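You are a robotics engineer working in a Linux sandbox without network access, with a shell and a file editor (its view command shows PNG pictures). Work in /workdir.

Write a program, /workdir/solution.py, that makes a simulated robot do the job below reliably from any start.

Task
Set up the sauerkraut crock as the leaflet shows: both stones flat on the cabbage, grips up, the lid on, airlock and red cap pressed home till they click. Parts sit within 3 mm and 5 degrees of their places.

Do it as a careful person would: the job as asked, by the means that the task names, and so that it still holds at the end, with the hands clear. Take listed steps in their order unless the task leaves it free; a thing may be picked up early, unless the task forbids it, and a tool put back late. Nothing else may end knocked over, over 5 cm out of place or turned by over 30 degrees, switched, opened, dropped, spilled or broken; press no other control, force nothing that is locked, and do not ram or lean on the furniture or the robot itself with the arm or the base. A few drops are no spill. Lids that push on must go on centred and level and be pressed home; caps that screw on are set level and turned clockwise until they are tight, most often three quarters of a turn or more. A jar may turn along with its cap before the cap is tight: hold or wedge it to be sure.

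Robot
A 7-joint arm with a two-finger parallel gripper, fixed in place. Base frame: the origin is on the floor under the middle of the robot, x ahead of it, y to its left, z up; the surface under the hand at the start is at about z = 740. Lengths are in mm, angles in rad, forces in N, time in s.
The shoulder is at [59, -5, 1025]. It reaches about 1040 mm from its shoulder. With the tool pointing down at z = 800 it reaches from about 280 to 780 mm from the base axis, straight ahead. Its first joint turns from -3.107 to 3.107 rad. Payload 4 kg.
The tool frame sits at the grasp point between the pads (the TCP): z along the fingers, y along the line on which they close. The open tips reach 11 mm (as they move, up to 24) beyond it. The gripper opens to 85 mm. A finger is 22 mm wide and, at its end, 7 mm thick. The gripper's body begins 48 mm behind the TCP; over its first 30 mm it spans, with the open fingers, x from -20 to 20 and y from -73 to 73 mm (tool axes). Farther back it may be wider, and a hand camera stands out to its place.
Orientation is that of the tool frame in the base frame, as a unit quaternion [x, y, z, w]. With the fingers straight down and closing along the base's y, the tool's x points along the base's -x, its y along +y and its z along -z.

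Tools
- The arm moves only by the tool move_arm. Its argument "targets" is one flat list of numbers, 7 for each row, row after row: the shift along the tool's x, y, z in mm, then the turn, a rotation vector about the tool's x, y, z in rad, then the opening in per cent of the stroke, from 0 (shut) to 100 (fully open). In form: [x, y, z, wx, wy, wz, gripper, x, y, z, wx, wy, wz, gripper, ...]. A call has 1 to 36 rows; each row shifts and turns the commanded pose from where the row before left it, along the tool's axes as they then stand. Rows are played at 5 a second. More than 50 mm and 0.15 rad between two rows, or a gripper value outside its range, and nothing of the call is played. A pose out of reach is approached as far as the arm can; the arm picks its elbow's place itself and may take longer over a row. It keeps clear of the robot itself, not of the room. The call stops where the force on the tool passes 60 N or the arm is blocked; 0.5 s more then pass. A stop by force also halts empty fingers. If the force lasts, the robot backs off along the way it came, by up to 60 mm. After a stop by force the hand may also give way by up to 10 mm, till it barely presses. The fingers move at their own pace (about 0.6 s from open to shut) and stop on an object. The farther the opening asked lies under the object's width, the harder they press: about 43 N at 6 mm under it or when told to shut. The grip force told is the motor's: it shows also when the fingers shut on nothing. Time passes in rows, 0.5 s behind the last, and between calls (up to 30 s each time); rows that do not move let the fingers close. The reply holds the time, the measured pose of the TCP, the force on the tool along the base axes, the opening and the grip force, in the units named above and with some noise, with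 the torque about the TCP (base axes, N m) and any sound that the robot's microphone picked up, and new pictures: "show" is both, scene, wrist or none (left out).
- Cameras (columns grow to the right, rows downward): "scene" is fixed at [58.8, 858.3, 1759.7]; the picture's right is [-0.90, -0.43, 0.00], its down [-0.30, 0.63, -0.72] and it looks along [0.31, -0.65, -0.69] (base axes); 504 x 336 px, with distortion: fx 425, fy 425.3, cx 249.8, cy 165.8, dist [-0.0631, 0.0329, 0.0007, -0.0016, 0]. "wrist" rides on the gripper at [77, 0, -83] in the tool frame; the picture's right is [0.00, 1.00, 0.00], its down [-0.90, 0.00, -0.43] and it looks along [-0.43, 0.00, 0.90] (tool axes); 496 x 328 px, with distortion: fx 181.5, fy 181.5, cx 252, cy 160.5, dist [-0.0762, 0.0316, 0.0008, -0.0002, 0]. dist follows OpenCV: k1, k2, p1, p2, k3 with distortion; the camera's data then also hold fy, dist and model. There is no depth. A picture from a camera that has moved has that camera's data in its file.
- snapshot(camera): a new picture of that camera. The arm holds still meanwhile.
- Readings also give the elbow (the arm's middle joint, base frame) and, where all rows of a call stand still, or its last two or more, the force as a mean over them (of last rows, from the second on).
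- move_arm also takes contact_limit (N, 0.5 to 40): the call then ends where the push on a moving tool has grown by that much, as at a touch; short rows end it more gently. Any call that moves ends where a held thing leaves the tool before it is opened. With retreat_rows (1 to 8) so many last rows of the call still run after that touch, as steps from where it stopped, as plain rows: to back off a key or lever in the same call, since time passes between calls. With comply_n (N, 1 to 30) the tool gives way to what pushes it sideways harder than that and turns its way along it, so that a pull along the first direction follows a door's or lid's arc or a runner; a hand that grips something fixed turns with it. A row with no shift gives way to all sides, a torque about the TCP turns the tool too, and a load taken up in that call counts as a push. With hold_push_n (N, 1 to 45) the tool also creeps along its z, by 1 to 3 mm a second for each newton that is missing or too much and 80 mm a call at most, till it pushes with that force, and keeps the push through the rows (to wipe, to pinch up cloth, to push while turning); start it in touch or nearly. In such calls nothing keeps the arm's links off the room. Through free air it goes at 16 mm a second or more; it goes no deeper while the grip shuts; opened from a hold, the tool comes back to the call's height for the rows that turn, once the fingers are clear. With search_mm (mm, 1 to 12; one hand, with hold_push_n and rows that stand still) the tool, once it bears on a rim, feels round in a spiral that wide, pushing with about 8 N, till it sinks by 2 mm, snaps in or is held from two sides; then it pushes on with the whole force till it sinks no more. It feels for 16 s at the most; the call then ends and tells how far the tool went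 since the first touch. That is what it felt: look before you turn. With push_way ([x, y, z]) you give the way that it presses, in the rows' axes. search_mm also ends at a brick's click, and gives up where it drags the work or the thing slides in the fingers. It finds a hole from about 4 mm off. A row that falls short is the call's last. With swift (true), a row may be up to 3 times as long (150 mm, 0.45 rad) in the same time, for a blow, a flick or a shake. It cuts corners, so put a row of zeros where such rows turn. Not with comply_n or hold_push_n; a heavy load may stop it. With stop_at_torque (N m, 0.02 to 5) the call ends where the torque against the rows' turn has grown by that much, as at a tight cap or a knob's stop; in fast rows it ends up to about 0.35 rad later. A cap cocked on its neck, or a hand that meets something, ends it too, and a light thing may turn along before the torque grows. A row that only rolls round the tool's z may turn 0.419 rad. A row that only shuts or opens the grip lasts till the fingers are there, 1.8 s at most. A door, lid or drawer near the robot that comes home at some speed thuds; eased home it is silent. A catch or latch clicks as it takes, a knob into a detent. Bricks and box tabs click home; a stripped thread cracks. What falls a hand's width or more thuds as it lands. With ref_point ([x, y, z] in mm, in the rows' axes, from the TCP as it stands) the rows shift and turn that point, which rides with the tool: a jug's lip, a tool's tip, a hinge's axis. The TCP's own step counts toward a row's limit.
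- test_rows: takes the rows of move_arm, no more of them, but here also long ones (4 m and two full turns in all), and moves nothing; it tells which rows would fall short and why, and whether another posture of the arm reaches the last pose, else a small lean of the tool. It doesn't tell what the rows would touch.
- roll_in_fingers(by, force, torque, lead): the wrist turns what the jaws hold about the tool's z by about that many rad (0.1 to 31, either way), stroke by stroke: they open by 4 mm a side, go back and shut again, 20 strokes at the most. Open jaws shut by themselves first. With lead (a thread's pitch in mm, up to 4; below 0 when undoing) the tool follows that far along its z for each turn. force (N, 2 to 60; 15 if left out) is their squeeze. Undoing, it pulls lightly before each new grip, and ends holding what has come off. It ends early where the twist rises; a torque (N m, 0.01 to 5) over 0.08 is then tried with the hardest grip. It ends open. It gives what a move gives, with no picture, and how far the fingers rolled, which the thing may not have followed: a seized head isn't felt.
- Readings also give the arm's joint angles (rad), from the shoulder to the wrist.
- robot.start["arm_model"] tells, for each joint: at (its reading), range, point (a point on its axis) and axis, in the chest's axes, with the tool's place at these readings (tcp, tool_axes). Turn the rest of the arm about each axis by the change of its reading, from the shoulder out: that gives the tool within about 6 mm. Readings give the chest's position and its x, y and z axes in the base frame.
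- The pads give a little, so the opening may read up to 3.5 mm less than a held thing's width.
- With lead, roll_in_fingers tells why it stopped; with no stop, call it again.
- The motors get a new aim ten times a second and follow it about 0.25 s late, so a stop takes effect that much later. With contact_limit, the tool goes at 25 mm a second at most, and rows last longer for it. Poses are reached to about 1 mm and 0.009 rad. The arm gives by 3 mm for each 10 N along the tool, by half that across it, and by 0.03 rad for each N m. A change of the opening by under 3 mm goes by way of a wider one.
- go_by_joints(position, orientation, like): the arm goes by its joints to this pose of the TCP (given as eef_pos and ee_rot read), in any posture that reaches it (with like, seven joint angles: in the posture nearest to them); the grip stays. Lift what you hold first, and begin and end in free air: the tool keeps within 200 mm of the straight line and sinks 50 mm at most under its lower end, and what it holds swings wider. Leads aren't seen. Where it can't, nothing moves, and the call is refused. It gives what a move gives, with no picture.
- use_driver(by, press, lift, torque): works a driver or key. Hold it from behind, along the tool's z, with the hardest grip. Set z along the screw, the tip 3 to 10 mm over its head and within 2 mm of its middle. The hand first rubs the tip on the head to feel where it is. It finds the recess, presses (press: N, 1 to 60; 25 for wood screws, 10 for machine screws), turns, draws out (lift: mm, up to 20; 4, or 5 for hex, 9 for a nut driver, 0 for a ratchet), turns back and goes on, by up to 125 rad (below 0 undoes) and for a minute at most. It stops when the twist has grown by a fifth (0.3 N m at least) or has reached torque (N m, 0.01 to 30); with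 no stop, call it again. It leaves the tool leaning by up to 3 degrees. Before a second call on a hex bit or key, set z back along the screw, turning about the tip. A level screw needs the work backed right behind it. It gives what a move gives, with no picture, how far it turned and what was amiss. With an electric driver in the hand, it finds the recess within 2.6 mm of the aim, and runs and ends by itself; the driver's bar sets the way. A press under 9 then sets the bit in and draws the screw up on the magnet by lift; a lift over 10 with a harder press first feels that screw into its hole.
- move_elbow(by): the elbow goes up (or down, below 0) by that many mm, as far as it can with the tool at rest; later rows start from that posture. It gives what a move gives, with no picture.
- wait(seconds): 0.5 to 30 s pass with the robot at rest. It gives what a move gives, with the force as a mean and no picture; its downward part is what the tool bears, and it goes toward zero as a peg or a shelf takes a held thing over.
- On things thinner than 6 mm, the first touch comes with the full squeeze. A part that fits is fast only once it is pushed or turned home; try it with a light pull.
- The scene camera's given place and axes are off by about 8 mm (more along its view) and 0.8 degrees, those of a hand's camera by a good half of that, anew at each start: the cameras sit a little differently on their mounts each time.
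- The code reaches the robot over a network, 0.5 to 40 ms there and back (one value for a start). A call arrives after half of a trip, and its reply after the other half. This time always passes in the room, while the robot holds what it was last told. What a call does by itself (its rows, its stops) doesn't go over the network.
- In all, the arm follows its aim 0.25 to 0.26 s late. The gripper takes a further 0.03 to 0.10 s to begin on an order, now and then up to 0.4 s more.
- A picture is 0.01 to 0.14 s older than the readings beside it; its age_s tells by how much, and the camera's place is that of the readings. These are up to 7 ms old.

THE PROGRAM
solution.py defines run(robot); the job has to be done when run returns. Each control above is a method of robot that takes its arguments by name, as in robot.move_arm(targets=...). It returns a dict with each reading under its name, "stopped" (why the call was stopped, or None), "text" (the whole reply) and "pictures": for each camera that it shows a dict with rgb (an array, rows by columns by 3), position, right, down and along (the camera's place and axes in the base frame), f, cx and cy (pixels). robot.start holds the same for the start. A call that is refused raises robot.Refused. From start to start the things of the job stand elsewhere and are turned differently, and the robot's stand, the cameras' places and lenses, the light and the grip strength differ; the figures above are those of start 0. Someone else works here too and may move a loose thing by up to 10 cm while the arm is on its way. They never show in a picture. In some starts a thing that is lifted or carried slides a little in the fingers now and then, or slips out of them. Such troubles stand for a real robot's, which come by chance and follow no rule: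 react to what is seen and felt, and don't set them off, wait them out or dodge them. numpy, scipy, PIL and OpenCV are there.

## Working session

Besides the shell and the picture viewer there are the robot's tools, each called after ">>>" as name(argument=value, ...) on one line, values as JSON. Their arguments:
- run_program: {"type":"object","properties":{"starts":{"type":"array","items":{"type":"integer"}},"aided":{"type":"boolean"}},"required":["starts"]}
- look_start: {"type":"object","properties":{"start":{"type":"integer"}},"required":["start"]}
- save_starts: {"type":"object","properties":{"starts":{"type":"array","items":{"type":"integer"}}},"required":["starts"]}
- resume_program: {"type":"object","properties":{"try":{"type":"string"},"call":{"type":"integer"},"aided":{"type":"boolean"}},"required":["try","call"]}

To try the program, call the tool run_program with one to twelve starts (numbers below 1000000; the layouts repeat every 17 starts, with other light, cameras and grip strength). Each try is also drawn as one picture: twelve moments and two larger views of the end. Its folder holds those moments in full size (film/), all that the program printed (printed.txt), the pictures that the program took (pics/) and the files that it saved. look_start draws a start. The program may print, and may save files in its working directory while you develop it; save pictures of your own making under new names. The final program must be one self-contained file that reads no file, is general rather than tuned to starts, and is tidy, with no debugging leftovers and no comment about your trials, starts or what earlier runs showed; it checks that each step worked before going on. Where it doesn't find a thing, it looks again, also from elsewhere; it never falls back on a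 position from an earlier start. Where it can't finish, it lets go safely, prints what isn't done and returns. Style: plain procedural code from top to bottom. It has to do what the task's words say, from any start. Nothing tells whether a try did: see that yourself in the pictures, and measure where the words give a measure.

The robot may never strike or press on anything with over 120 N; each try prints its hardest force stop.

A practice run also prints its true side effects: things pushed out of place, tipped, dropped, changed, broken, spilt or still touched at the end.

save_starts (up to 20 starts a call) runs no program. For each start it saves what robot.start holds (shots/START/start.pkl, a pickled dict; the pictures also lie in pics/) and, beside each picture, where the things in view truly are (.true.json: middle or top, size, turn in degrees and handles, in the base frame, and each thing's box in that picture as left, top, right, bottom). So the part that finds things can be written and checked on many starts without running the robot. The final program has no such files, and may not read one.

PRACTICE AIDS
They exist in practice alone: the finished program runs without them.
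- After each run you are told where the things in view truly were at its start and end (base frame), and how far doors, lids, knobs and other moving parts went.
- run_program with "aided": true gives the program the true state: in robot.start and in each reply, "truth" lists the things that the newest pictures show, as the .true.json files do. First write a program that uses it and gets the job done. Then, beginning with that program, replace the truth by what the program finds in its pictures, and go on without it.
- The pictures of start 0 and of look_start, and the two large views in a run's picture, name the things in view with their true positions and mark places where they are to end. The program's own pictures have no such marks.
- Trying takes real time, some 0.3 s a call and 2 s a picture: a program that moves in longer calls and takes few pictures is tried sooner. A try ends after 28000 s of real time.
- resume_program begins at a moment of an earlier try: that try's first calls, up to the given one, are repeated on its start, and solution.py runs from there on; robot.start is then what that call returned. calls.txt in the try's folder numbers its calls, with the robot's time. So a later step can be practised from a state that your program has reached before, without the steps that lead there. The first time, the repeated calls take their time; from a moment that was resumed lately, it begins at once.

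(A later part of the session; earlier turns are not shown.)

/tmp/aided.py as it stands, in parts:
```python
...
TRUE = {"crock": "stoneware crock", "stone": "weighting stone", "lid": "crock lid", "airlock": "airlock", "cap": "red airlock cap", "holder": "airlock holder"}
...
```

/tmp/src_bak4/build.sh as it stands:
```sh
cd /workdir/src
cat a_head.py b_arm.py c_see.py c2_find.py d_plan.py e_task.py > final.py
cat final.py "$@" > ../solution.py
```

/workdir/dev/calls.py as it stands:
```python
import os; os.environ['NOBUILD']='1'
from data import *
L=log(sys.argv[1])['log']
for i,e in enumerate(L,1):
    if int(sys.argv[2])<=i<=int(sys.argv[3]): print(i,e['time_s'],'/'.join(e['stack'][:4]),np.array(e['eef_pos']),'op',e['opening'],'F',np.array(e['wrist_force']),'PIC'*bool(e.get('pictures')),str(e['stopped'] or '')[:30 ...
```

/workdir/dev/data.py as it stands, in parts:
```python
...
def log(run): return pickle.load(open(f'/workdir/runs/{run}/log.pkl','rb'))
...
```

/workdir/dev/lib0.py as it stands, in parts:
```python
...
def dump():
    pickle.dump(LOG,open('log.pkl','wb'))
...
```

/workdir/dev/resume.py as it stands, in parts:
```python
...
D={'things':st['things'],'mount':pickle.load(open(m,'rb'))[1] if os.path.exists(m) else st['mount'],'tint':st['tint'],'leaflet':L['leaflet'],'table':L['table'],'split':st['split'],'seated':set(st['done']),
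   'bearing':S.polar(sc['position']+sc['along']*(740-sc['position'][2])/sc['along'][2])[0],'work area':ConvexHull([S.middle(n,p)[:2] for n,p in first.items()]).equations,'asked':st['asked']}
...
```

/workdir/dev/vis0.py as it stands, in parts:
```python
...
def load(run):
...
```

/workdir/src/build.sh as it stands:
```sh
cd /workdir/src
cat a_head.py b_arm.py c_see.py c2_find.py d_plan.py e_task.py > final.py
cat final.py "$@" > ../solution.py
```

>>> run_program(starts=[68,75,66,67,69,70,71,72,73,74,76,77], aided=true)

```text
start 68: the program ran to its end; ended at 448 s after 232 calls; force stops 0; side effects: none; picture: runs/023_start68/film.png
truly, at the start (base frame, mm): stoneware crock middle [408.0, -87.0, 804.0], turned -78.0 degrees; weighting stone middle [527.0, 129.0, 758.0], turned -166.0 degrees; weighting stone middle [584.0, -80.0, 758.0], turned 14.0 degrees; crock lid middle [696.0, 79.0, 758.0], turned -97.0 degrees; airlock middle [507.0, 333.0, 756.0], turned 151.0 degrees; red airlock cap middle [715.0, -89.0, 746.0], turned 89.0 degrees
truly, at the end (base frame, mm): stoneware crock middle [408.0, -87.0, 804.0], turned -78.0 degrees; crock lid middle [406.0, -87.0, 879.0], turned -68.0 degrees; airlock middle [406.0, -87.0, 917.0], turned 150.0 degrees; red airlock cap middle [406.0, -87.0, 956.0], turned 89.0 degrees
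  ! 27 73.5 ['play', 'feel', 'lower', 'insert'] [] stopped in row 15: the held thing left the tool; the commanded pose is now the measured one [415.  -62.7 894.5] 0.0
fir stop 8.1;   see 32 first stone False moved 0 err [  0.5   2.3 -78. ] dbg 0.11 0.00
  see 34 first stone False moved 0 err [  0.5   2.3 -78. ] dbg 0.12 0.00
  see 36 first stone False moved 0 err [  0.5   2.3 -78. ] dbg 0.10 0.00
fir stop 4.1;   see 62 first stone True moved 1 err [ 0.8 -0.6  4.1] dbg 0.64 0.96
fir stop 4.0; sec stop 0.2; lid stop 0.5;   ! 149 270.8 ['play', 'travel', 'hover', 'set_down'] ['heard: thud'] stopped in row 34: the held thing left the tool; the commanded pose is now the measured one [575.3 286.7 968.5] 0.0
  see 152 airlock True moved 66 err [-0.2  1.7 -0.5] dbg 0.61 0.91
  ! 181 344.1 ['play', 'travel', 'hover', 'line_up'] [] stopped in row 8: the held thing left the tool; the commanded pose is now the measured one [593.7 237.6 907.5] 0.1
air stop 0.0; cap stop 2.0; The crock is set up.
END done ['airlock', 'cap', 'first stone', 'lid', 'second stone'] t 447.7 calls 232 pics 48 cpu 32

start 75: the program ran to its end; ended at 323 s after 167 calls; force stops 0; side effects: none; picture: runs/023_start75/film.png
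truly, at the start (base frame, mm): stoneware crock middle [708.0, -128.0, 804.0], turned -119.0 degrees; weighting stone middle [458.0, -43.0, 758.0], turned 47.0 degrees; weighting stone middle [524.0, -242.0, 758.0], turned 129.0 degrees; crock lid middle [525.0, 133.0, 758.0], turned -18.0 degrees; airlock middle [797.0, 192.0, 756.0], turned 113.0 degrees; red airlock cap middle [768.0, -323.0, 746.0], turned 55.0 degrees; airlock holder middle [687.0, 164.0, 756.0], turned -55.0 degrees
truly, at the end (base frame, mm): stoneware crock middle [708.0, -128.0, 804.0], turned -119.0 degrees; crock lid middle [707.0, -129.0, 879.0], turned -92.0 degrees; airlock middle [707.0, -129.0, 917.0], turned 152.0 degrees; red airlock cap middle [707.0, -129.0, 956.0], turned 70.0 degrees; airlock holder middle [687.0, 164.0, 756.0], turned -55.0 degrees
fir stop 0.1; sec stop -0.8; lid stop 0.2; air stop -0.2; cap stop 0.9; The crock is set up.
END done ['airlock', 'cap', 'first stone', 'lid', 'second stone'] t 322.5 calls 167 pics 33 cpu 21

start 66: the program ran to its end; ended at 349 s after 188 calls; force stops 0; side effects: none; picture: runs/023_start66/film.png
truly, at the start (base frame, mm): stoneware crock middle [521.0, 307.0, 804.0], turned -42.0 degrees; weighting stone middle [411.0, 509.0, 758.0], turned 131.0 degrees; weighting stone middle [701.0, 194.0, 758.0], turned -12.0 degrees; crock lid middle [557.0, 574.0, 758.0], turned -36.0 degrees; airlock middle [298.0, 463.0, 756.0], turned -62.0 degrees; red airlock cap middle [732.0, 328.0, 746.0], turned -153.0 degrees
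truly, at the end (base frame, mm): stoneware crock middle [521.0, 307.0, 804.0], turned -42.0 degrees; crock lid middle [518.0, 306.0, 879.0], turned -43.0 degrees; airlock middle [518.0, 306.0, 917.0], turned 4.0 degrees; red airlock cap middle [518.0, 306.0, 956.0], turned -154.0 degrees; airlock holder middle [321.0, 598.0, 756.0], turned -45.0 degrees
fir stop 0.5;   see 51 second stone True moved 81 err [ 0.8 -0.5  0. ] dbg 0.80 0.88
sec stop 0.5;   ! 94 172.0 ['play', 'travel', 'overlook', 'search'] [] stopped in row 1: the held thing left the tool; the commanded pose is now the measured one [554.7 572.9 854.2] 0.2
lid stop 0.7;   ! 133 237.2 ['play', 'travel', 'overlook', 'search'] [] stopped in row 1: the held thing left the tool; the commanded pose is now the measured one [279.8 453.7 837.5] 0.0
  see 138 airlock True moved 27 err [ 0.6  0.3 -0.5] dbg 0.46 0.94
air stop 1.5; cap stop -0.4; The crock is set up.
END done ['airlock', 'cap', 'first stone', 'lid', 'second stone'] t 349.2 calls 188 pics 36 cpu 19

start 67: the program ran to its end; ended at 311 s after 151 calls; force stops 0; side effects: none; picture: runs/023_start67/film.png
truly, at the start (base frame, mm): stoneware crock middle [473.0, -172.0, 804.0], turned 72.0 degrees; weighting stone middle [664.0, -190.0, 758.0], turned -72.0 degrees; weighting stone middle [643.0, -419.0, 758.0], turned 132.0 degrees; crock lid middle [698.0, 55.0, 758.0], turned -93.0 degrees; airlock middle [664.0, 211.0, 756.0], turned -4.0 degrees; red airlock cap middle [815.0, -166.0, 746.0], turned 45.0 degrees
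truly, at the end (base frame, mm): stoneware crock middle [473.0, -172.0, 804.0], turned 72.0 degrees; crock lid middle [472.0, -172.0, 879.0], turned -123.0 degrees; airlock middle [472.0, -172.0, 917.0], turned 152.0 degrees; red airlock cap middle [472.0, -172.0, 956.0], turned 30.0 degrees
fir stop 0.2; sec stop -0.2; lid stop 0.4; air stop 0.2; cap stop 0.9; The crock is set up.
END done ['airlock', 'cap', 'first stone', 'lid', 'second stone'] t 310.6 calls 151 pics 33 cpu 22

start 69: the program ran to its end; ended at 329 s after 166 calls; force stops 0; side effects: none; picture: runs/023_start69/film.png
truly, at the start (base frame, mm): stoneware crock middle [626.0, -247.0, 804.0], turned -70.0 degrees; weighting stone middle [740.0, 200.0, 758.0], turned -76.0 degrees; weighting stone middle [624.0, -418.0, 758.0], turned -37.0 degrees; crock lid middle [602.0, -2.0, 758.0], turned -135.0 degrees; airlock middle [434.0, 17.0, 756.0], turned 124.0 degrees; red airlock cap middle [402.0, -220.0, 746.0], turned -87.0 degrees
truly, at the end (base frame, mm): stoneware crock middle [626.0, -247.0, 804.0], turned -70.0 degrees; crock lid middle [627.0, -246.0, 879.0], turned -166.0 degrees; airlock middle [627.0, -246.0, 917.0], turned -21.0 degrees; red airlock cap middle [627.0, -246.0, 956.0], turned -176.0 degrees; airlock holder middle [550.0, 195.0, 756.0], turned -90.0 degrees; leaflet middle [857.0, -248.0, 873.0], turned -85.0 degrees
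fir stop 0.1; sec stop -0.0; lid stop -0.1; air stop 0.3; cap stop 0.3; The crock is set up.
END done ['airlock', 'cap', 'first stone', 'lid', 'second stone'] t 328.7 calls 166 pics 33 cpu 21

start 70: the program ran to its end; ended at 335 s after 168 calls; force stops 0; side effects: none; picture: runs/023_start70/film.png
truly, at the start (base frame, mm): stoneware crock middle [703.0, -37.0, 804.0], turned 89.0 degrees; weighting stone middle [519.0, 150.0, 758.0], turned 43.0 degrees; weighting stone middle [718.0, -196.0, 758.0], turned 68.0 degrees; crock lid middle [735.0, 206.0, 758.0], turned -90.0 degrees; airlock middle [517.0, 386.0, 756.0], turned 27.0 degrees; red airlock cap middle [583.0, -87.0, 746.0], turned 25.0 degrees
truly, at the end (base frame, mm): stoneware crock middle [703.0, -37.0, 804.0], turned 89.0 degrees; crock lid middle [702.0, -36.0, 879.0], turned -108.0 degrees; airlock middle [702.0, -36.0, 917.0], turned 154.0 degrees; red airlock cap middle [702.0, -36.0, 956.0], turned -67.0 degrees; airlock holder middle [600.0, 345.0, 756.0], turned -90.0 degrees
fir stop 0.4; sec stop -0.5; lid stop 0.1;   hand 111 airlock [-1.9 -0.2  1.3] tilt 90
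  see 119 airlock True moved 5 err [ 1.8  0.5 -1.9] dbg 0.55 0.78
air stop 1.1; cap stop 0.6; The crock is set up.
END done ['airlock', 'cap', 'first stone', 'lid', 'second stone'] t 334.6 calls 168 pics 33 cpu 24

start 71: the program ran to its end; ended at 375 s after 202 calls; force stops 0; side effects: none; picture: runs/023_start71/film.png
truly, at the start (base frame, mm): stoneware crock middle [656.0, -176.0, 804.0], turned 5.0 degrees; weighting stone middle [488.0, -35.0, 758.0], turned 6.0 degrees; weighting stone middle [413.0, -288.0, 758.0], turned -158.0 degrees; crock lid middle [694.0, 41.0, 758.0], turned -104.0 degrees; airlock middle [532.0, 84.0, 756.0], turned -105.0 degrees; red airlock cap middle [730.0, -312.0, 746.0], turned 79.0 degrees; airlock holder middle [600.0, 195.0, 756.0], turned -90.0 degrees
truly, at the end (base frame, mm): stoneware crock middle [656.0, -176.0, 804.0], turned 5.0 degrees; crock lid middle [655.0, -178.0, 879.0], turned -123.0 degrees; airlock middle [655.0, -178.0, 917.0], turned 176.0 degrees; red airlock cap middle [655.0, -178.0, 956.0], turned 99.0 degrees; airlock holder middle [600.0, 195.0, 756.0], turned -90.0 degrees
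  ! 28 71.4 ['play', 'rise', 'pick', 'move'] [] stopped in row 5: the held thing left the tool; the commanded pose is now the measured one [486.9 -38.9 854.5] 0.0
fir stop 0.6; sec stop 0.2; lid stop 2.4;   see 111 lid True moved 1 err [ 0.2 -0.   2.5] dbg 0.73 0.85
  see 139 lid True moved 4 err [-0.2 -3.7  2.5] dbg 0.43 0.62
air stop 15.5;   see 149 lid True moved 1 err [ 0.3 -3.9  2.5] dbg 0.42 0.67
air stop 19.6;   see 156 lid True moved 0 err [ 0.1 -4.   2.5] dbg 0.43 0.64
air stop 19.6;   see 165 lid True moved 0 err [ 0.1 -4.2  2.5] dbg 0.43 0.66
air stop -1.2; cap stop 0.5; The crock is set up.
END done ['airlock', 'cap', 'first stone', 'lid', 'second stone'] t 375.5 calls 202 pics 39 cpu 25

start 72: the program ran to its end; ended at 532 s after 313 calls; force stops 0; side effects: none; picture: runs/023_start72/film.png
truly, at the start (base frame, mm): stoneware crock middle [662.0, -17.0, 804.0], turned 83.0 degrees; weighting stone middle [408.0, 182.0, 758.0], turned 16.0 degrees; weighting stone middle [515.0, -207.0, 758.0], turned -97.0 degrees; crock lid middle [734.0, 319.0, 758.0], turned 92.0 degrees; airlock middle [562.0, 152.0, 756.0], turned -49.0 degrees; red airlock cap middle [466.0, -32.0, 746.0], turned -95.0 degrees; airlock holder middle [550.0, 345.0, 756.0], turned -90.0 degrees
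truly, at the end (base frame, mm): stoneware crock middle [662.0, -17.0, 804.0], turned 83.0 degrees; crock lid middle [660.0, -18.0, 879.0], turned 62.0 degrees; airlock middle [660.0, -18.0, 917.0], turned 178.0 degrees; red airlock cap middle [660.0, -18.0, 956.0], turned 175.0 degrees; leaflet middle [920.0, -43.0, 873.0], turned -101.0 degrees
fir stop 7.1;   see 48 second stone True moved 56 err [ 0.9 -0.5  0. ] dbg 0.76 0.88
sec stop 0.4; sec stop 0.7; lid stop 0.3;   hand 159 airlock [ 1.6 -0.1 -8.1] tilt 16
air stop 24.7;   hand 169 airlock [ 1.4 -0.2 -8.1] tilt 15
air stop 24.4;   hand 177 airlock [ 1.1  0.1 -8. ] tilt 15
air stop 25.1;   hand 186 airlock [ 1.8 -0.1 -8.3] tilt 15
air stop 15.1;   hand 195 airlock [ 1.3 -0.4 -8.5] tilt 15
air stop 25.0;   hand 205 airlock [ 1.5  0.2 -7.8] tilt 15
air stop 24.6;   hand 216 airlock [ 1.   0.2 -8.3] tilt 16
air stop 25.6;   hand 224 airlock [ 1.2 -0.1 -8. ] tilt 15
air stop 15.3;   hand 231 airlock [ 1.5 -0.3 -8.1] tilt 106
  hand 239 airlock [ 1.5 -0.4 -8.2] tilt 106
  hand 245 airlock [ 1.8 -0.3 -7.9] tilt 105
  hand 252 airlock [ 1.8 -0.5 -8.3] tilt 106
  see 263 airlock True moved 19 err [ 0.4  0.7 -0.5] dbg 0.50 0.91
air stop 1.2; cap stop 0.5; The crock is set up.
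END done ['airlock', 'cap', 'first stone', 'lid', 'second stone'] t 531.5 calls 313 pics 52 cpu 31

start 73: the program ran to its end; ended at 451 s after 237 calls; force stops 0; side effects: none; picture: runs/023_start73/film.png
truly, at the start (base frame, mm): stoneware crock middle [664.0, -126.0, 804.0], turned -6.0 degrees; weighting stone middle [457.0, 213.0, 758.0], turned -105.0 degrees; weighting stone middle [463.0, -259.0, 758.0], turned 115.0 degrees; crock lid middle [668.0, 69.0, 758.0], turned -1.0 degrees; airlock middle [776.0, 217.0, 756.0], turned -142.0 degrees; red airlock cap middle [800.0, -117.0, 746.0], turned 145.0 degrees; airlock holder middle [655.0, 276.0, 756.0], turned -75.0 degrees
truly, at the end (base frame, mm): stoneware crock middle [664.0, -126.0, 804.0], turned -6.0 degrees; crock lid middle [664.0, -126.0, 879.0], turned -15.0 degrees; airlock middle [664.0, -126.0, 917.0], turned -116.0 degrees; red airlock cap middle [664.0, -126.0, 956.0], turned 159.0 degrees; airlock holder middle [655.0, 276.0, 756.0], turned -75.0 degrees
  ! 39 86.2 ['play', 'travel', 'overlook', 'search'] [] stopped in row 1: the held thing left the tool; the commanded pose is now the measured one [453.7 214.4 856.3] 0.0
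  ! 55 118.3 ['play', 'travel', 'overlook', 'search'] [] stopped in row 2: the held thing left the tool; the commanded pose is now the measured one [452.1 214.1 856.1] 0.0
fir stop 0.5; sec stop 0.5;   ! 137 253.9 ['play', 'rise', 'pick', 'move'] [] stopped in row 5: the held thing left the tool; the commanded pose is now the measured one [664.4  70.7 855. ] 0.0
lid stop -0.0; air stop 1.4; cap stop 0.3; The crock is set up.
END done ['airlock', 'cap', 'first stone', 'lid', 'second stone'] t 451.1 calls 237 pics 42 cpu 28

start 74: the program ran to its end; ended at 336 s after 167 calls; force stops 0; side effects: none; picture: runs/023_start74/film.png
truly, at the start (base frame, mm): stoneware crock middle [664.0, -145.0, 804.0], turned 158.0 degrees; weighting stone middle [435.0, -43.0, 758.0], turned -164.0 degrees; weighting stone middle [743.0, -357.0, 758.0], turned 66.0 degrees; crock lid middle [701.0, 89.0, 758.0], turned -86.0 degrees; airlock middle [527.0, 206.0, 756.0], turned 131.0 degrees; red airlock cap middle [472.0, -296.0, 746.0], turned -1.0 degrees; airlock holder middle [565.0, 144.0, 756.0], turned -93.0 degrees
truly, at the end (base frame, mm): stoneware crock middle [664.0, -145.0, 804.0], turned 158.0 degrees; crock lid middle [663.0, -144.0, 879.0], turned -116.0 degrees; airlock middle [663.0, -144.0, 917.0], turned -2.0 degrees; red airlock cap middle [663.0, -144.0, 956.0], turned -16.0 degrees; airlock holder middle [565.0, 144.0, 756.0], turned -93.0 degrees
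fir stop 0.1; sec stop 0.4; lid stop 0.3; air stop 0.8; cap stop 0.3; The crock is set up.
END done ['airlock', 'cap', 'first stone', 'lid', 'second stone'] t 336.3 calls 167 pics 33 cpu 21

start 76: the program ran to its end; ended at 349 s after 179 calls; force stops 0; side effects: none; picture: runs/023_start76/film.png
truly, at the start (base frame, mm): stoneware crock middle [538.0, 478.0, 804.0], turned -44.0 degrees; weighting stone middle [352.0, 426.0, 758.0], turned 132.0 degrees; weighting stone middle [675.0, 246.0, 758.0], turned 29.0 degrees; crock lid middle [494.0, 715.0, 758.0], turned -44.0 degrees; airlock middle [353.0, 637.0, 756.0], turned -144.0 degrees; red airlock cap middle [696.0, 519.0, 746.0], turned -110.0 degrees
truly, at the end (base frame, mm): stoneware crock middle [538.0, 478.0, 804.0], turned -44.0 degrees; crock lid middle [537.0, 479.0, 879.0], turned -94.0 degrees; airlock middle [537.0, 479.0, 917.0], turned 34.0 degrees; red airlock cap middle [537.0, 479.0, 956.0], turned -110.0 degrees; airlock holder middle [314.0, 603.0, 756.0], turned -53.0 degrees
fir stop 0.9; sec stop 0.3;   ! 83 155.4 ['play', 'travel', 'hover', 'line_up'] [] stopped in row 8: the held thing left the tool; the commanded pose is now the measured one [488.5 706.9 911.2] 0.0
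  see 94 lid False moved 0 err [ 59.4 -33.    0. ] dbg 0.09 0.00
  see 96 lid True moved 68 err [0.2 0.4 0. ] dbg 0.61 0.73
lid stop 0.2; air stop 0.6; cap stop -0.1; The crock is set up.
END done ['airlock', 'cap', 'first stone', 'lid', 'second stone'] t 348.9 calls 179 pics 40 cpu 20

start 77: the program ran to its end; ended at 273 s after 132 calls; force stops 0; side effects: none; picture: runs/023_start77/film.png
truly, at the start (base frame, mm): stoneware crock middle [584.0, -77.0, 804.0], turned 100.0 degrees; weighting stone middle [754.0, 100.0, 758.0], turned -31.0 degrees; weighting stone middle [756.0, -200.0, 758.0], turned 56.0 degrees; crock lid middle [764.0, 322.0, 758.0], turned -22.0 degrees; airlock middle [505.0, 308.0, 756.0], turned -179.0 degrees; red airlock cap middle [586.0, -221.0, 746.0], turned -61.0 degrees
truly, at the end (base frame, mm): stoneware crock middle [584.0, -77.0, 804.0], turned 100.0 degrees; crock lid middle [585.0, -77.0, 879.0], turned -82.0 degrees; airlock middle [585.0, -77.0, 917.0], turned 166.0 degrees; red airlock cap middle [585.0, -77.0, 956.0], turned -31.0 degrees; airlock holder middle [600.0, 345.0, 756.0], turned -90.0 degrees
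fir stop 0.2; sec stop 0.1; lid stop 0.3; air stop 1.1; cap stop 0.4; The crock is set up.
END done ['airlock', 'cap', 'first stone', 'lid', 'second stone'] t 273.0 calls 132 pics 29 cpu 19
```

```bash
cd /workdir/dev
cat > lid.py <<'EOF'
# the lid's true offset from the crock through time
import os; os.environ['NOBUILD']='1'
from data import *
for r in sorted(glob.glob('/workdir/runs/%s*/log.pkl'%sys.argv[1])):
    run=r.split('/')[-2]; out=[]; last=None
    for i,e in enumerate(log(run)['log'],1):
        T=e.get('truth') or []; c=[t for t in T if t['name']==A.TRUE['crock']]; s=[t for t in T if t['name']==A.TRUE['lid'] and 870<t['centre'][2]<884]
        if c and s:
            d=tuple(int(x) for x in (np.array(s[0]['centre'])-c[0]['centre'])[:2])
            if d!=last: out.append('%d %s/%s %s'%(i,(e['state']['held'] or '-')[:3],e['stack'][2],d))
            last=d
    print(run[4:],' | '.join(out))
EOF
python3 lid.py 023; python3 lid.py 022; python3 st3.py 023 | tail -30
```

```text
start66 115 lid/lower (-2, 0) | 116 lid/press (-2, -1) | 154 air/press (-3, -1)
start67 80 lid/lower (0, 0) | 120 air/lower (-1, 0)
start68 133 lid/lower (-1, 0) | 225 cap/press (-2, 0)
start69 90 lid/lower (-1, 0) | 91 lid/press (0, 1) | 156 cap/press (1, 1)
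start70 93 lid/lower (1, 0) | 94 lid/press (0, 1) | 158 cap/lower (-1, 1)
start71 103 lid/lower (-1, -1) | 104 lid/press (-1, 0) | 144 air/lower (-1, -1) | 168 air/lower (0, -2) | 169 air/lower (1, -2) | 193 cap/lower (0, -2) | 195 -/move (-1, -2)
start72 122 lid/lower (0, 0) | 124 -/move (-1, 0) | 191 air/lower (-2, -1) | 192 air/lower (-1, -1) | 193 air/insert (-2, -1)
start73 158 lid/lower (0, -1) | 227 cap/lower (0, 0)
start74 90 lid/lower (-1, 0) | 91 lid/press (0, 0) | 135 air/lower (0, 1) | 136 air/press (0, 0) | 160 cap/press (-1, 1)
start75 92 lid/lower (1, -1) | 94 lid/insert (0, -1) | 157 cap/lower (-1, -2) | 159 cap/insert (-1, -1)
start76 110 lid/lower (0, 0) | 111 lid/press (0, 1) | 170 cap/press (-1, 1)
start77 80 lid/lower (1, 0) | 81 lid/press (1, 1) | 82 -/move (1, 0)
start51 
start52 80 lid/lower (-1, 0) | 118 air/lower (-2, 1)
start53 113 lid/lower (-3, -1) | 114 lid/lower (-4, -1) | 115 lid/press (-2, -1) | 180 air/lower (-1, -1) | 181 air/press (0, -1) | 183 -/move (-1, -1) | 204 cap/lower (0, -1) | 210 cap/lower (1, -1)
start54 94 lid/lower (2, 1) | 95 lid/press (2, 0) | 154 air/lower (1, 0) | 175 cap/lower (1, 1)
start55 83 lid/lower (1, 0) | 148 cap/press (2, 0)
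start57 77 lid/lower (-1, 1) | 78 lid/press (-2, 1) | 129 air/press (-2, 2) | 148 cap/lower (-2, 1)
start58 441 lid/lower (0, 0) | 442 lid/press (-1, -1) | 509 air/press (1, -1)
start60 111 lid/lower (1, 1) | 113 lid/insert (1, 0) | 134 air/lower (-1, -2) | 135 air/press (0, -2)
start61 125 lid/lower (0, 1) | 126 lid/press (1, 1) | 148 air/press (0, 1) | 167 cap/lower (1, 1) | 168 cap/press (-1, 1)
start62 78 lid/lower (1, 1) | 79 lid/press (1, 2) | 118 air/lower (1, 1) | 141 cap/lower (2, 1) | 143 cap/press (1, 1)
start64 70 lid/lower (-1, 2) | 112 air/press (0, 2)
start65 84 lid/lower (0, 0) | 85 lid/press (-1, 0) | 122 air/lower (0, 0)
start66 fir r554 crock [-0.   0.1] tool [-1.1  0.6] hand [-1.1 -0.5] total [-2.2  0.1] measured [-1.4  0.1] 
start66 sec r554 crock [ 0.2 -0.6] tool [-0.2 -0.5] hand [ 0.9 -0.3] total [ 0.9 -1.4] measured [-0.  -1.3] 
start67 fir r448 crock [ 0.5 -0. ] tool [ 0.2 -1.1] hand [0.3 1.1] total [ 1.  -0.1] measured [-0.  -0.2] 
start67 sec r448 crock [-0.4 -0.3] tool [-0.4 -0.3] hand [ 0.3 -0.4] total [-0.5 -1. ] measured [-0.1 -0.9] 
start68 fir r359 crock [-0.  -0.3] tool [0.2 0.2] hand [0.  0.2] total [0.2 0.1] measured [ 1.  -0.4] 
start68 fir r359 crock [-0.3 -0.6] tool [0.4 1.2] hand [ 0.2 -0.5] total [0.3 0.2] measured [0.8 0.8] 
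start68 sec r358 crock [ 0.3 -0.3] tool [ 0.2 -1.1] hand [ 0.3 -0.4] total [ 0.8 -1.8] measured [ 0.  -1.8] 
start69 fir r617 crock [-0.  -0.9] tool [-0.1 -0.4] hand [-0.3 -0.2] total [-0.4 -1.4] measured [ 0.5 -1.1] 
start69 sec r617 crock [0.3 0.6] tool [ 0.3 -0.1] hand [-0.9 -0.1] total [-0.3  0.4] measured [-0.3 -0.4] 
start70 fir r644 crock [-0.4  0.5] tool [-0.2 -0.5] hand [ 0.5 -0.1] total [-0.  -0.1] measured [-0.3 -0.7] 
start70 sec r644 crock [-0.  -0.4] tool [ 0.8 -1.5] hand [-0.7 -0.2] total [ 0.1 -2.1] measured [ 0.1 -2. ] 
start71 fir r621 crock [-0.2 -0.3] tool [0.1 0.7] hand [ 0.3 -0.3] total [0.2 0.1] measured [0.7 0.8] 
start71 sec r621 crock [ 0.4 -0.2] tool [ 0.3 -0.1] hand [0.1 0.3] total [0.8 0. ] measured [ 0.8 -1.2] 
start72 fir r602 crock [ 0.5 -0.4] tool [-1.  -0.1] hand [ 0.4 -0.5] total [-0.1 -1. ] measured [-1.  -0.3] 
start72 sec r602 crock [-0.  -0.2] tool [-1.4 -1.2] hand [ 0.4 -0.6] total [-1. -2.] measured [-0.6 -1.8] 
start72 sec r602 crock [-0.   0.2] tool [-0.1 -0.9] hand [0.6 0.7] total [ 0.6 -0.1] measured [ 0.3 -1.4] 
start73 fir r617 crock [-0.4 -0.8] tool [0.1 0.3] hand [-0.4  0.4] total [-0.7 -0.1] measured [0.1 0. ] 
start73 sec r617 crock [-0.2  0.6] tool [ 1.6 -0.4] hand [-0.1  0.1] total [1.2 0.3] measured [ 1.8 -0.7] 
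start74 fir r620 crock [ 0.9 -0.7] tool [-0.5 -0.9] hand [0.3 0.5] total [ 0.7 -1.1] measured [-0.1 -1.4] 
start74 sec r621 crock [0.1 0.8] tool [0.4 0. ] hand [0.7 0.9] total [1.2 1.8] measured [1.2 1.5] wide
start75 fir r661 crock [ 0.3 -0.8] tool [-0.3  0.4] hand [ 0.4 -0.5] total [ 0.5 -0.9] measured [-0.1 -0.1] 
start75 sec r661 crock [-0.3 -0.1] tool [0.6 0. ] hand [-0.   0.2] total [0.3 0.1] measured [ 1. -1.] 
start76 fir r676 crock [-0.5  0.1] tool [ 0.3 -0.3] hand [0.3 0.1] total [ 0.1 -0.1] measured [ 1.4 -0.9] 
start76 sec r676 crock [ 0.2 -0.3] tool [-0.3  0.5] hand [0.  0.8] total [-0.   0.9] measured [-1.2  0.7] 
start77 fir r531 crock [-0.5 -1.2] tool [ 1.1 -0.3] hand [-1.6  1.5] total [-1.  0.] measured [ 0.4 -0.1] wide
start77 sec r529 crock [ 0.6 -0.4] tool [0.2 0.3] hand [0.1 0.1] total [0.9 0.1] measured [-0.2 -0.2] 
[ 0.03 -0.22  0.05 -0.21  0.04  0.09  0.12 -0.35  0.19 -0.54  0.06 -0.19]
[0.36 0.48 0.62 0.64 0.57 0.54 0.77 0.89 0.75 0.87 0.76 0.58]
```

```bash
cd /workdir/dev; cat hand.py; python3 hand.py 023_start72 148 162 airlock; python3 calls.py 023_start66 108 188 | cut -c1-130
```

```text
# held part's true place in the tool frame, call by call
import os; os.environ['NOBUILD']='1'
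from data import *
from scipy.spatial.transform import Rotation as R
run=sys.argv[1]; a,b=int(sys.argv[2]),int(sys.argv[3])
for i,e in enumerate(log(run)['log'],1):
    if not a<=i<=b: continue
    n=e['state']['held'] or (sys.argv[4] if len(sys.argv)>4 else None); M=R.from_quat(e['ee_rot']).as_matrix(); out=''
    if n:
        P=[t for t in e['truth'] if t['name']==A.TRUE[S.KIND[n]]]
        if P:
            t=min(P,key=lambda t:np.linalg.norm(np.array(t['centre'])-e['eef_pos'])); out='%s tilt %s yaw %s'%(M.T@(np.array(t['centre'])-e['eef_pos']),t['tilt'],t['yaw'])
    print(i,e['time_s'],'/'.join(e['stack'][:2]),'z %.1f op %.1f F'%(e['eef_pos'][2],e['opening']),np.array(e['wrist_force']),out,'PIC'*bool(e.get('pictures')))
148 265.0 look/overlook z 977.3 op 85.3 F [ 0.7 -0.3 -0.2] [-81.4   0.  207.6] tilt 90 yaw -163.0 PIC
149 266.9 fingers/approach z 977.3 op 57.3 F [-0.8  0.   0.1] [-81.4   0.  207.6] tilt 90 yaw -163.0 
150 273.5 play/travel z 836.6 op 57.3 F [ 0.4 -0.2  0. ] [-43.7   2.3  70.3] tilt 90 yaw -163.0 
151 274.2 look/approach z 837.1 op 57.3 F [0.2 0.2 0.1] [-43.9   2.5  70.7] tilt 90 yaw -163.0 PIC
152 275.3 play/approach z 820.7 op 57.3 F [-1.   0.4 -0.5] [-32.4   1.   59.1] tilt 90 yaw -163.0 
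153 278.6 play/feel z 767.2 op 57.3 F [-0.7  0.2  1. ] [ 5.1  0.6 20.9] tilt 90 yaw -163.0 
154 279.3 look/approach z 767.2 op 57.3 F [0.4 0.6 0.2] [ 5.2  0.4 21. ] tilt 90 yaw -163.0 PIC
155 281.2 fingers/grasp z 767.2 op 31.9 F [-0.8 -1.1 -0.1] [ 5.3  0.4 21. ] tilt 90 yaw -163.0 
156 282.7 play/rise z 836.2 op 31.9 F [-0.9  0.5 -0.1] [ 2.   0.  23.5] tilt 105 yaw -163.0 
157 289.8 play/travel z 980.2 op 31.6 F [ 0.   0.3 -1. ] [ 3.   0.1 22.7] tilt 16 yaw 157.0 
158 291.0 play/travel z 980.2 op 31.6 F [-0.2  0.1 -0.6] [ 3.   0.1 22.7] tilt 16 yaw 156.0 
159 291.8 look/hover z 980.3 op 31.6 F [ 0.1 -1.2 -0.3] [ 3.   0.1 22.8] tilt 16 yaw 156.0 PIC
160 292.7 play/travel z 963.1 op 31.6 F [-0.6  0.4  0.5] [ 4.1  0.  23. ] tilt 15 yaw 156.0 
161 293.5 play/steady z 962.2 op 31.6 F [ 0.1  0.  -1.6] [ 2.7 -0.2 23.1] tilt 15 yaw 157.0 
162 294.2 play/steady z 963.2 op 31.6 F [ 0.  -0.1 -0.3] [ 2.7 -0.1 23. ] tilt 16 yaw 156.0 
108 194.4 play/rise/pick/move [554.6 572.6 854. ] op 39.4 F [ 0.3  0.1 -4.2]  
109 199.8 play/travel/hover/line_up [461.1 273.4 967.6] op 38.5 F [-1.1 -0.2 -2.8]  
110 201.0 play/travel/hover/line_up [461.6 273.9 966.6] op 38.5 F [ 0.7  0.4 -3.4]  
111 201.8 look/hover/line_up/insert [461.6 273.9 966.6] op 38.5 F [ 0.4 -0.8 -3.5] PIC 
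112 203.1 play/travel/insert/move [520.6 307.1 931.5] op 38.5 F [-0.2  0.6 -2.4]  
113 204.3 play/travel/insert/move [520.1 306.6 931.5] op 38.5 F [ 0.2  0.3 -3.1]  
114 205.1 play/steady/insert/move [518.6 306.3 931.9] op 38.5 F [ 0.3  0.2 -2.9]  
115 208.7 play/feel/lower/insert [517.9 306.  906.8] op 38.5 F [-0.2  0.4 -2.5]  stopped in row 16: the force o
116 210.8 play/feel/press/insert [518.3 305.4 906.6] op 38.0 F [ 0.   0.9 -1.9]  stopped in row 8: the force on
117 211.7 fingers/let_go/move/set_in_place [518.4 305.4 906.8] op 64.8 F [ 0.5  0.3 -0.5]  
118 213.2 play/rise/let_go/move [517.8 306.4 975.9] op 64.8 F [-0.3  0.3 -0.6]  
119 214.6 play/travel/overlook/search [497.6 290.  978.1] op 64.8 F [0.8 0.6 0.8]  
120 215.8 play/travel/overlook/search [497.9 290.2 977.7] op 64.8 F [0.5 0.  0. ]  
121 216.7 fingers/overlook/search/set_in_place [497.9 290.2 977.7] op 85.3 F [-0.1  0.4 -0.4]  
122 217.5 look/overlook/search/set_in_place [497.9 290.2 977.7] op 85.3 F [0.3 0.  1.1] PIC 
123 218.7 fingers/approach/pick/move [497.9 290.2 977.7] op 57.2 F [0.9 0.4 0.1]  
124 225.1 play/travel/approach/pick [281.9 453.7 836.9] op 57.2 F [ 0.1 -0.3 -0.8]  
125 226.3 play/travel/approach/pick [282.1 453.9 837.5] op 57.2 F [-0.3 -0.1  0. ]  
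126 227.0 look/approach/pick/move [282.  453.9 837.4] op 57.2 F [-0.4 -0.1  0.6] PIC 
127 228.1 play/approach/pick/move [283.1 453.8 822. ] op 57.2 F [-0.1  0.6  0.2]  
128 231.4 play/feel/lower/approach [282.6 454.1 765. ] op 57.2 F [ 0.2 -0.2 -0.4]  
129 232.2 look/approach/pick/move [282.6 454.2 765.5] op 57.2 F [ 0.3 -0.2 -0.1] PIC 
130 233.6 fingers/grasp/pick/move [282.6 454.2 765.5] op 32.3 F [-0.6 -0.6  0.6]  
131 235.2 play/rise/pick/move [279.9 453.6 837.5] op 0.0 F [-0.1  0.   0.3]  
132 236.4 play/rise/pick/move [279.7 453.6 837.5] op 0.0 F [-0.8  0.7  0.9]  
133 237.2 play/travel/overlook/search [279.8 453.7 837.5] op 0.0 F [0.6 0.7 0.9]  stopped in row 1: the held thi
134 239.7 play/rise/travel/overlook [ 278.6  453.6 1079.5] op 0.0 F [-0.3 -0.5  0.8]  
135 240.4 go_by_joints/travel/overlook/search [ 279.3  453.  1079.7] op 0.0 F [-0.3 -0.7 -0.6]  
136 242.6 play/travel/overlook/search [282.9 435.7 977. ] op 0.0 F [-0.9 -0.4  0.8]  
137 243.9 fingers/overlook/search/set_in_place [283.2 435.8 977.1] op 85.0 F [0.8 1.3 0.3]  
138 244.7 look/overlook/search/set_in_place [283.2 435.7 977.1] op 85.0 F [-0.6 -0.1  0.4] PIC 
139 246.3 fingers/approach/pick/move [283.2 435.7 977.1] op 57.0 F [ 0.5  0.8 -0.2]  
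140 250.9 play/travel/approach/pick [308.6 454.2 837.5] op 57.0 F [-0.3  0.5  0.7]  
141 251.7 look/approach/pick/move [308.5 454.3 837.7] op 57.0 F [ 0.1 -0.4 -0.6] PIC 
142 252.7 play/approach/pick/move [307.3 454.4 823.1] op 57.0 F [-0.6  0.5  0.2]  
143 256.1 play/feel/lower/approach [306.3 455.2 766.7] op 57.0 F [-0.4 -0.1  0.5]  
144 256.8 look/approach/pick/move [306.4 454.9 766.7] op 57.0 F [ 0.3 -0.1  0.6] PIC 
145 258.7 fingers/grasp/pick/move [306.4 455.  766.8] op 31.9 F [-0.1 -1.   1.2]  
146 260.3 play/rise/pick/move [307.6 454.3 837.8] op 31.9 F [-0.1 -0.3 -0.9]  
147 268.4 play/travel/hover/line_up [436.8 384.7 978.7] op 31.5 F [-0.5 -0.2  0. ]  
148 272.1 play/travel/hover/line_up [511.1 315.2 979.5] op 31.1 F [ 0.1  0.3 -0.6]  
149 272.8 look/hover/line_up/insert [511.2 315.2 979. ] op 31.1 F [-0.1 -0.1 -0.4] PIC 
150 273.9 play/travel/insert/move [510.7 316.5 965.5] op 31.1 F [ 0.2 -0.4 -0.1]  
151 275.1 play/travel/insert/move [510.6 316.4 965.6] op 31.1 F [ 1.1 -0.3 -0.3]  
152 275.9 play/steady/insert/move [510.5 315.  966.8] op 31.1 F [-0.2  0.3 -1.3]  
153 282.7 play/feel/lower/insert [511.  314.2 935.9] op 31.1 F [-0.5  0.2  1.6]  stopped in row 31: the force o
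154 285.1 play/feel/press/insert [510.5 314.2 934.6] op 31.1 F [ 1.2 -0.8  1.2]  stopped in row 9: the force on
155 286.2 fingers/let_go/move/set_in_place [510.5 314.2 934.7] op 56.9 F [-0.7 -0.8  0.4]  
156 287.8 play/rise/let_go/move [ 510.8  313.7 1004.7] op 56.9 F [-0.9  0.  -0.8]  
157 294.1 play/travel/overlook/search [ 495.3  290.1 1040.3] op 56.9 F [ 0.6 -0.5  0.3]  
158 295.1 fingers/overlook/search/set_in_place [ 495.4  290.6 1040. ] op 84.7 F [-0.4 -0.5  0.6]  
159 295.8 look/overlook/search/set_in_place [ 495.4  290.6 1039.9] op 84.7 F [-0.5  0.5 -0.2] PIC 
160 297.3 fingers/approach/pick/move [ 495.4  290.6 1040. ] op 63.9 F [0.  0.3 0.8]  
161 302.2 play/travel/approach/pick [732.1 326.2 835. ] op 63.9 F [ 0.3 -0.6  0.6]  
162 303.4 play/travel/approach/pick [731.7 326.3 835.3] op 63.9 F [ 0.5  0.5 -0.6]  
163 304.1 look/approach/pick/move [731.7 326.3 835.3] op 63.9 F [1.  0.6 0.4] PIC 
164 305.1 play/approach/pick/move [729.1 325.3 820.1] op 63.9 F [ 0.1  0.  -0.6]  
165 308.5 play/feel/lower/approach [729.4 326.9 765.9] op 63.9 F [0.2 0.3 0. ]  
166 309.2 look/approach/pick/move [729.6 327.  766.4] op 63.9 F [-0.3 -1.4  0.4] PIC 
167 310.7 fingers/grasp/pick/move [729.6 327.  766.4] op 37.9 F [-0.1  0.  -0.3]  
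168 312.2 play/rise/pick/move [730.1 326.4 836.3] op 37.9 F [-0.2 -0.8 -0.6]  
169 319.5 play/travel/hover/line_up [ 486.   289.1 1012.8] op 37.9 F [-0.3  0.1 -0.2]  
170 320.7 play/travel/hover/line_up [ 486.1  289.1 1013.1] op 37.9 F [0.8 0.8 0.1]  
171 321.5 look/hover/line_up/insert [ 486.   289.1 1013. ] op 37.9 F [-1.2  0.1  0.5] PIC 
172 322.6 play/travel/insert/move [515.  303.7 996.4] op 37.9 F [-0.2  0.4  0.3]  
173 323.9 play/travel/insert/move [514.5 303.8 996.6] op 37.9 F [ 1.  -0.3 -0.6]  
174 324.6 play/steady/insert/move [517.8 304.6 996.6] op 37.9 F [ 0.9 -0.2  0.7]  
175 325.8 play/steady/insert/move [517.6 304.6 996.9] op 37.9 F [ 0.1  0.3 -0.2]  
176 326.5 play/steady/insert/move [516.  306.6 996.6] op 37.9 F [0.2 0.1 0.8]  
177 327.8 play/steady/insert/move [516.1 306.5 996.6] op 37.9 F [0.3 0.1 1. ]  
178 328.5 play/steady/insert/move [515.9 305.  996.6] op 37.9 F [ 0.1 -1.2  0.4]  
179 334.7 play/feel/lower/insert [515.7 304.4 976.2] op 37.9 F [0.5 1.3 1.3]  stopped in row 29: the force o
180 337.6 play/feel/press/insert [515.8 304.6 974.8] op 37.9 F [ 1.5  1.8 -0.4]  stopped in row 12: the force o
181 338.7 fingers/let_go/move/set_in_place [514.6 303.8 974. ] op 63.6 F [-0.7  0.3 -0.7]  
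182 340.3 play/rise/let_go/move [ 515.8  304.2 1044.9] op 63.6 F [ 0.7 -1.6 -0.2]  
183 341.6 play/travel/overlook/search [ 494.9  289.8 1043.4] op 63.6 F [ 0.  -0.7  0.3]  
184 342.8 play/travel/overlook/search [ 495.1  289.9 1043. ] op 63.6 F [ 0.1  0.3 -0.7]  
185 343.8 fingers/overlook/search/set_in_place [ 495.1  289.9 1043. ] op 84.9 F [ 0.7 -0.8 -0.1]  
186 344.5 look/overlook/search/set_in_place [ 495.1  289.9 1043. ] op 84.9 F [-0.5  0.5 -0.1] PIC 
187 348.5 play/travel/overlook/run [ 397.3  340.7 1059.4] op 84.9 F [0.1 0.8 0.9]  
188 349.2 look/overlook/run/run [ 397.4  340.7 1059.4] op 84.9 F [ 0.1  0.1 -0.2] PIC 
```

```bash
cd /workdir; cat dev/resume.py; cat > /tmp/probe.py <<'EOF'
import numpy as np, pickle
from scipy.spatial.transform import Rotation as R
np.set_printoptions(precision=2, suppress=True, linewidth=200)
def run(robot):
    r = robot.start
    M = R.from_quat(r['ee_rot']).as_matrix()
    def mv(d, n=1, g=0, **k):
        row = list(M.T @ np.array(d, float) / n) + [0, 0, 0, g]
        return robot.move_arm(targets=row * n, **k)
    def lid(r):
        T = r.get('truth') or []
        return [(t['name'][-5:], t['centre'], t['tilt']) for t in T if t['name'] in ('crock lid', 'stoneware crock')]
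    p0 = np.array(r['eef_pos']); cmd = np.zeros(3)
    for ax in ((1, 0, 0), (-1, 0, 0), (0, 1, 0), (0, -1, 0)):
        out = []
        for k in range(12):
            cmd += 0.8 * np.array(ax); r = mv(0.8 * np.array(ax)); r = robot.wait(seconds=0.5)
            f = np.array(r['wrist_force']); out.append('%.1f:%.1f' % ((np.array(r['eef_pos']) - p0) @ ax, f @ ax))
            if f @ ax < -6: break
        r = mv((0, 0, 0), show='wrist')
        print(ax, ' '.join(out), np.array(r['eef_pos']), lid(r))
        r = mv(-cmd); cmd *= 0
    mv((0, 0, 0), g=80); r = mv((0, 0, 60), 3, g=80); r = robot.wait(seconds=1)
    rng = np.random.default_rng(0); p0 = np.array(r['eef_pos']); cmd = np.zeros(3); D = []
    for size, count in ((0, 8), (0.3, 30), (1, 40), (3, 30), (10, 20)):
        for k in range(count):
            d = rng.normal(size=3) * size - (cmd if size else 0); cmd = cmd + d
            r = mv(d, g=80); w = robot.wait(seconds=0.5)
            D.append((size, *d, *cmd, *(np.array(r['eef_pos']) - p0), *(np.array(w['eef_pos']) - p0), *w['joint angles']))
    pickle.dump(np.array(D), open('noise.pkl', 'wb'))
EOF
cp /tmp/probe.py solution.py
```

```text
# resume.py RUN CALL : writes src/shim_resume.py, which takes the program's state at that call in place of the survey
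import os; os.environ['NOBUILD']='1'
from data import *
import base64,zlib
L=log(sys.argv[1]); i=int(sys.argv[2]); st=L['log'][i]['state']; sc=L['start']['pictures']['scene']
first=[e['state']['things'] for e in L['log'] if 'survey' not in e['stack']][0]
from scipy.spatial import ConvexHull
m='/tmp/mount_%s.pkl'%sys.argv[1]
D={'things':st['things'],'mount':pickle.load(open(m,'rb'))[1] if os.path.exists(m) else st['mount'],'tint':st['tint'],'leaflet':L['leaflet'],'table':L['table'],'split':st['split'],'seated':set(st['done']),
   'bearing':S.polar(sc['position']+sc['along']*(740-sc['position'][2])/sc['along'][2])[0],'work area':ConvexHull([S.middle(n,p)[:2] for n,p in first.items()]).equations,'asked':st['asked']}
open('/workdir/src/shim_resume.py','w').write('''
import base64, zlib
def survey():
    W.update(pickle.loads(zlib.decompress(base64.b64decode(%r))))
    name = [n for n in SEAT if n not in W['seated']][0]
    rise(30); search(name)
def choose_split(): pass
_set = set_in_place
def set_in_place(name): return name in W['seated'] or _set(name)
'''%base64.b64encode(zlib.compress(pickle.dumps(D))).decode())
print(D['seated'],{n:S.middle(n,p).round().tolist() for n,p in D['things'].items()})
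```

>>> resume_program(try="023_start66", call=116, aided=true)

```text
start 66: the program ran to its end; ended at 503 s after 331 calls; force stops 0; side effects: none; picture: runs/024_start66/film.png
truly, at the start (base frame, mm): stoneware crock middle [521.0, 307.0, 804.0], turned -42.0 degrees; weighting stone middle [411.0, 509.0, 758.0], turned 131.0 degrees; weighting stone middle [701.0, 194.0, 758.0], turned -12.0 degrees; crock lid middle [557.0, 574.0, 758.0], turned -36.0 degrees; airlock middle [298.0, 463.0, 756.0], turned -62.0 degrees; red airlock cap middle [732.0, 328.0, 746.0], turned -153.0 degrees
truly, at the end (base frame, mm): stoneware crock middle [521.0, 307.0, 804.0], turned -42.0 degrees; crock lid middle [519.0, 306.0, 879.0], turned -42.0 degrees; airlock middle [298.0, 463.0, 756.0], turned -62.0 degrees; red airlock cap middle [732.0, 328.0, 746.0], turned -153.0 degrees; airlock holder middle [321.0, 598.0, 756.0], turned -45.0 degrees
(1, 0, 0) 0.1:0.5 1.5:1.1 3.1:0.2 3.0:-0.1 3.3:-0.3 4.0:-3.0 4.0:-3.9 4.1:-4.1 4.2:-5.3 4.2:-5.8 4.3:-8.2 [522.5 305.8 907.1] [('crock', [521.0, 307.0, 804.0], 0), ('k lid', [523.0, 306.0, 880.0], 0)]
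(-1, 0, 0) 0.4:-0.5 0.6:-2.3 0.6:-3.3 1.0:-4.4 1.3:-5.9 1.3:-4.9 1.5:-6.3 [516.7 305.4 907.4] [('crock', [521.0, 307.0, 804.0], 0), ('k lid', [518.0, 306.0, 880.0], 1)]
(0, 1, 0) 0.6:-0.5 2.1:0.1 3.3:-2.5 3.3:-1.5 3.5:-3.1 3.7:-4.8 3.8:-6.6 [518.6 309.4 907. ] [('crock', [521.0, 307.0, 804.0], 0), ('k lid', [520.0, 310.0, 879.0], 0)]
(0, -1, 0) -0.3:0.7 -0.2:0.4 0.9:-1.9 1.0:-2.6 1.1:-5.1 1.1:-4.8 1.4:-7.5 [517.9 304.2 907. ] [('crock', [521.0, 307.0, 804.0], 0), ('k lid', [519.0, 305.0, 880.0], 0)]
```

```bash
cd /workdir; python3 - <<'EOF'
import numpy as np,pickle
np.set_printoptions(precision=2,suppress=True,linewidth=200)
D=pickle.load(open('runs/024_start66/noise.pkl','rb'))
size,d,cmd,p,w=D[:,0],D[:,1:4],D[:,4:7],D[:,7:10],D[:,10:13]
e=w-cmd; ep=p-cmd
for s in (0,.3,1,3,10):
    i=np.flatnonzero(size==s); i=i[i>0]
    print(s,'mean',e[i].mean(0),'std',e[i].std(0),'step err std',(e[i]-e[i-1]).std(0),'wait change',(w-p)[i].std(0),'slope',[round(np.polyfit(d[i,k],(w[i]-w[i-1])[:,k],1)[0],2) if s else 0 for k in range(3)])
print(np.c_[size,d,e][0:60])
EOF
```

```text
0 mean [0.  0.  0.1] std [0. 0. 0.] step err std [0. 0. 0.] wait change [0. 0. 0.] slope [0, 0, 0]
0.3 mean [-0.75  0.25  0.4 ] std [0.4  0.43 0.4 ] step err std [0.48 0.56 0.46] wait change [0.05 0.05 0.11] slope [np.float64(0.92), np.float64(1.4), np.float64(0.85)]
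1 mean [-0.46  0.46  0.51] std [0.52 0.64 0.57] step err std [0.5  0.59 0.61] wait change [0.11 0.09 0.25] slope [np.float64(0.93), np.float64(0.85), np.float64(1.17)]
3 mean [-0.65  0.56  0.27] std [0.6  0.54 0.42] step err std [0.71 0.68 0.39] wait change [0.11 0.17 0.22] slope [np.float64(0.94), np.float64(0.96), np.float64(0.99)]
10 mean [-1.16  0.91  1.03] std [1.05 0.69 1.16] step err std [1.07 0.78 1.02] wait change [0.26 0.19 0.25] slope [np.float64(1.02), np.float64(1.01), np.float64(0.98)]
[[ 0.    0.   -0.    0.    0.    0.    0.1 ]
 [ 0.    0.   -0.    0.    0.    0.    0.1 ]
 [ 0.    0.    0.   -0.    0.    0.    0.1 ]
 [ 0.   -0.   -0.    0.    0.    0.    0.1 ]
 [ 0.   -0.   -0.   -0.    0.    0.    0.1 ]
 [ 0.   -0.   -0.   -0.    0.    0.    0.1 ]
 [ 0.    0.    0.   -0.    0.    0.    0.1 ]
 [ 0.    0.   -0.    0.    0.    0.    0.1 ]
 [ 0.3   0.27  0.03 -0.22 -0.27 -0.03  0.32]
 [ 0.3  -0.55 -0.17  0.29 -0.12  1.04  0.13]
 [ 0.3  -0.03  0.07 -0.11 -1.    0.26  0.05]
 [ 0.3   0.47  0.13  0.15 -1.46  0.14 -0.01]
 [ 0.3  -0.36 -0.1   0.13 -1.    0.14  0.86]
 [ 0.3   0.64 -0.34  0.22 -1.25 -0.42  0.65]
 [ 0.3  -0.04  0.61 -0.37 -0.2  -0.23  1.12]
 [ 0.3  -0.5   0.2   0.51 -1.31 -0.34  0.41]
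 [ 0.3   0.63 -0.04 -0.48 -1.04  0.41 -0.01]
 [ 0.3  -0.9  -0.4   0.09 -0.74  0.5   0.  ]
 [ 0.3  -0.02  0.12 -0.07 -0.81  0.38  0.07]
 [ 0.3   0.6  -0.47 -0.33 -1.41  0.86  0.4 ]
 [ 0.3  -0.34  0.    0.72 -0.97  0.85  0.58]
 [ 0.3  -0.02  0.45 -0.6  -0.95  0.1   0.28]
 [ 0.3   0.62  0.3   0.27 -0.98  0.6  -0.09]
 [ 0.3  -1.14 -0.38  0.02 -0.44  0.28 -0.01]
 [ 0.3   0.96 -0.2   0.34 -0.1   0.39  0.55]
 [ 0.3  -0.7  -0.01 -0.27 -0.3  -0.3   0.82]
 [ 0.3   0.41  0.8  -0.22 -1.11  1.2   0.94]
 [ 0.3  -0.2  -0.71 -0.38 -1.11  0.31  0.33]
 [ 0.3  -0.19  0.3   0.5  -0.92  0.01 -0.17]
 [ 0.3   0.77 -0.42  0.33 -0.49  0.53  0.59]
 [ 0.3  -0.47  0.7  -0.64 -0.41  0.43  0.23]
 [ 0.3  -0.13 -0.4   0.44 -0.28  0.83 -0.21]
 [ 0.3   0.27 -0.25 -0.71  0.05  0.18  0.5 ]
 [ 0.3  -0.47  0.33  0.7  -0.88  0.15  0.7 ]
 [ 0.3   0.37 -0.47 -0.04 -0.95 -0.28  0.84]
 [ 0.3  -0.33  0.11 -0.08 -0.62 -0.39  0.91]
 [ 0.3  -0.29  0.33 -0.36 -0.62  0.28  1.17]
 [ 0.3   0.71 -0.14  0.24 -0.73 -0.38 -0.06]
 [ 1.    0.66 -0.74  1.36 -1.49  0.26  0.58]
 [ 1.    0.03  1.6  -0.26 -0.93 -0.54  0.74]
 [ 1.    0.06  0.   -1.09 -0.69 -0.64  1.02]
 [ 1.   -2.21 -0.98 -0.85  0.23 -0.46  0.07]
 [ 1.    0.    0.39  0.2  -0.18  0.04  0.07]
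 [ 1.    0.39 -1.3   0.84 -0.07  0.34  0.23]
 [ 1.    1.39  2.37 -0.28 -0.66  0.08  1.61]
 [ 1.    0.68  0.08  1.16  0.06 -0.2   0.95]
 [ 1.   -3.41 -0.17 -0.81 -0.33 -0.13  0.86]
 [ 1.    2.79 -0.86  0.04 -1.02 -0.57  0.62]
 [ 1.   -0.1  -0.73 -2.28 -0.22 -0.44 -0.3 ]
 [ 1.   -0.43 -0.44  2.98 -0.29  0.8  -0.08]
 [ 1.   -0.18  0.89 -1.93 -0.01  1.22 -0.15]
 [ 1.   -0.22 -0.1  -0.64  0.21  1.31  0.39]
 [ 1.    0.81 -0.09  0.3  -0.1   0.61 -0.71]
 [ 1.   -2.7   0.62  0.89 -0.    0.89 -0.1 ]
 [ 1.    1.87 -0.75  2.11  0.23  0.44 -0.22]
 [ 1.    0.48  0.32 -3.3  -0.25  0.01  0.19]
 [ 1.    1.7   0.83  2.55 -0.75  0.28  1.13]
 [ 1.   -1.6  -0.   -0.7  -0.55  0.48  0.63]
 [ 1.    0.57 -1.07 -1.84 -1.01  0.25 -0.13]
 [ 1.    0.42 -1.78  1.23 -0.83  0.93  0.84]]
```

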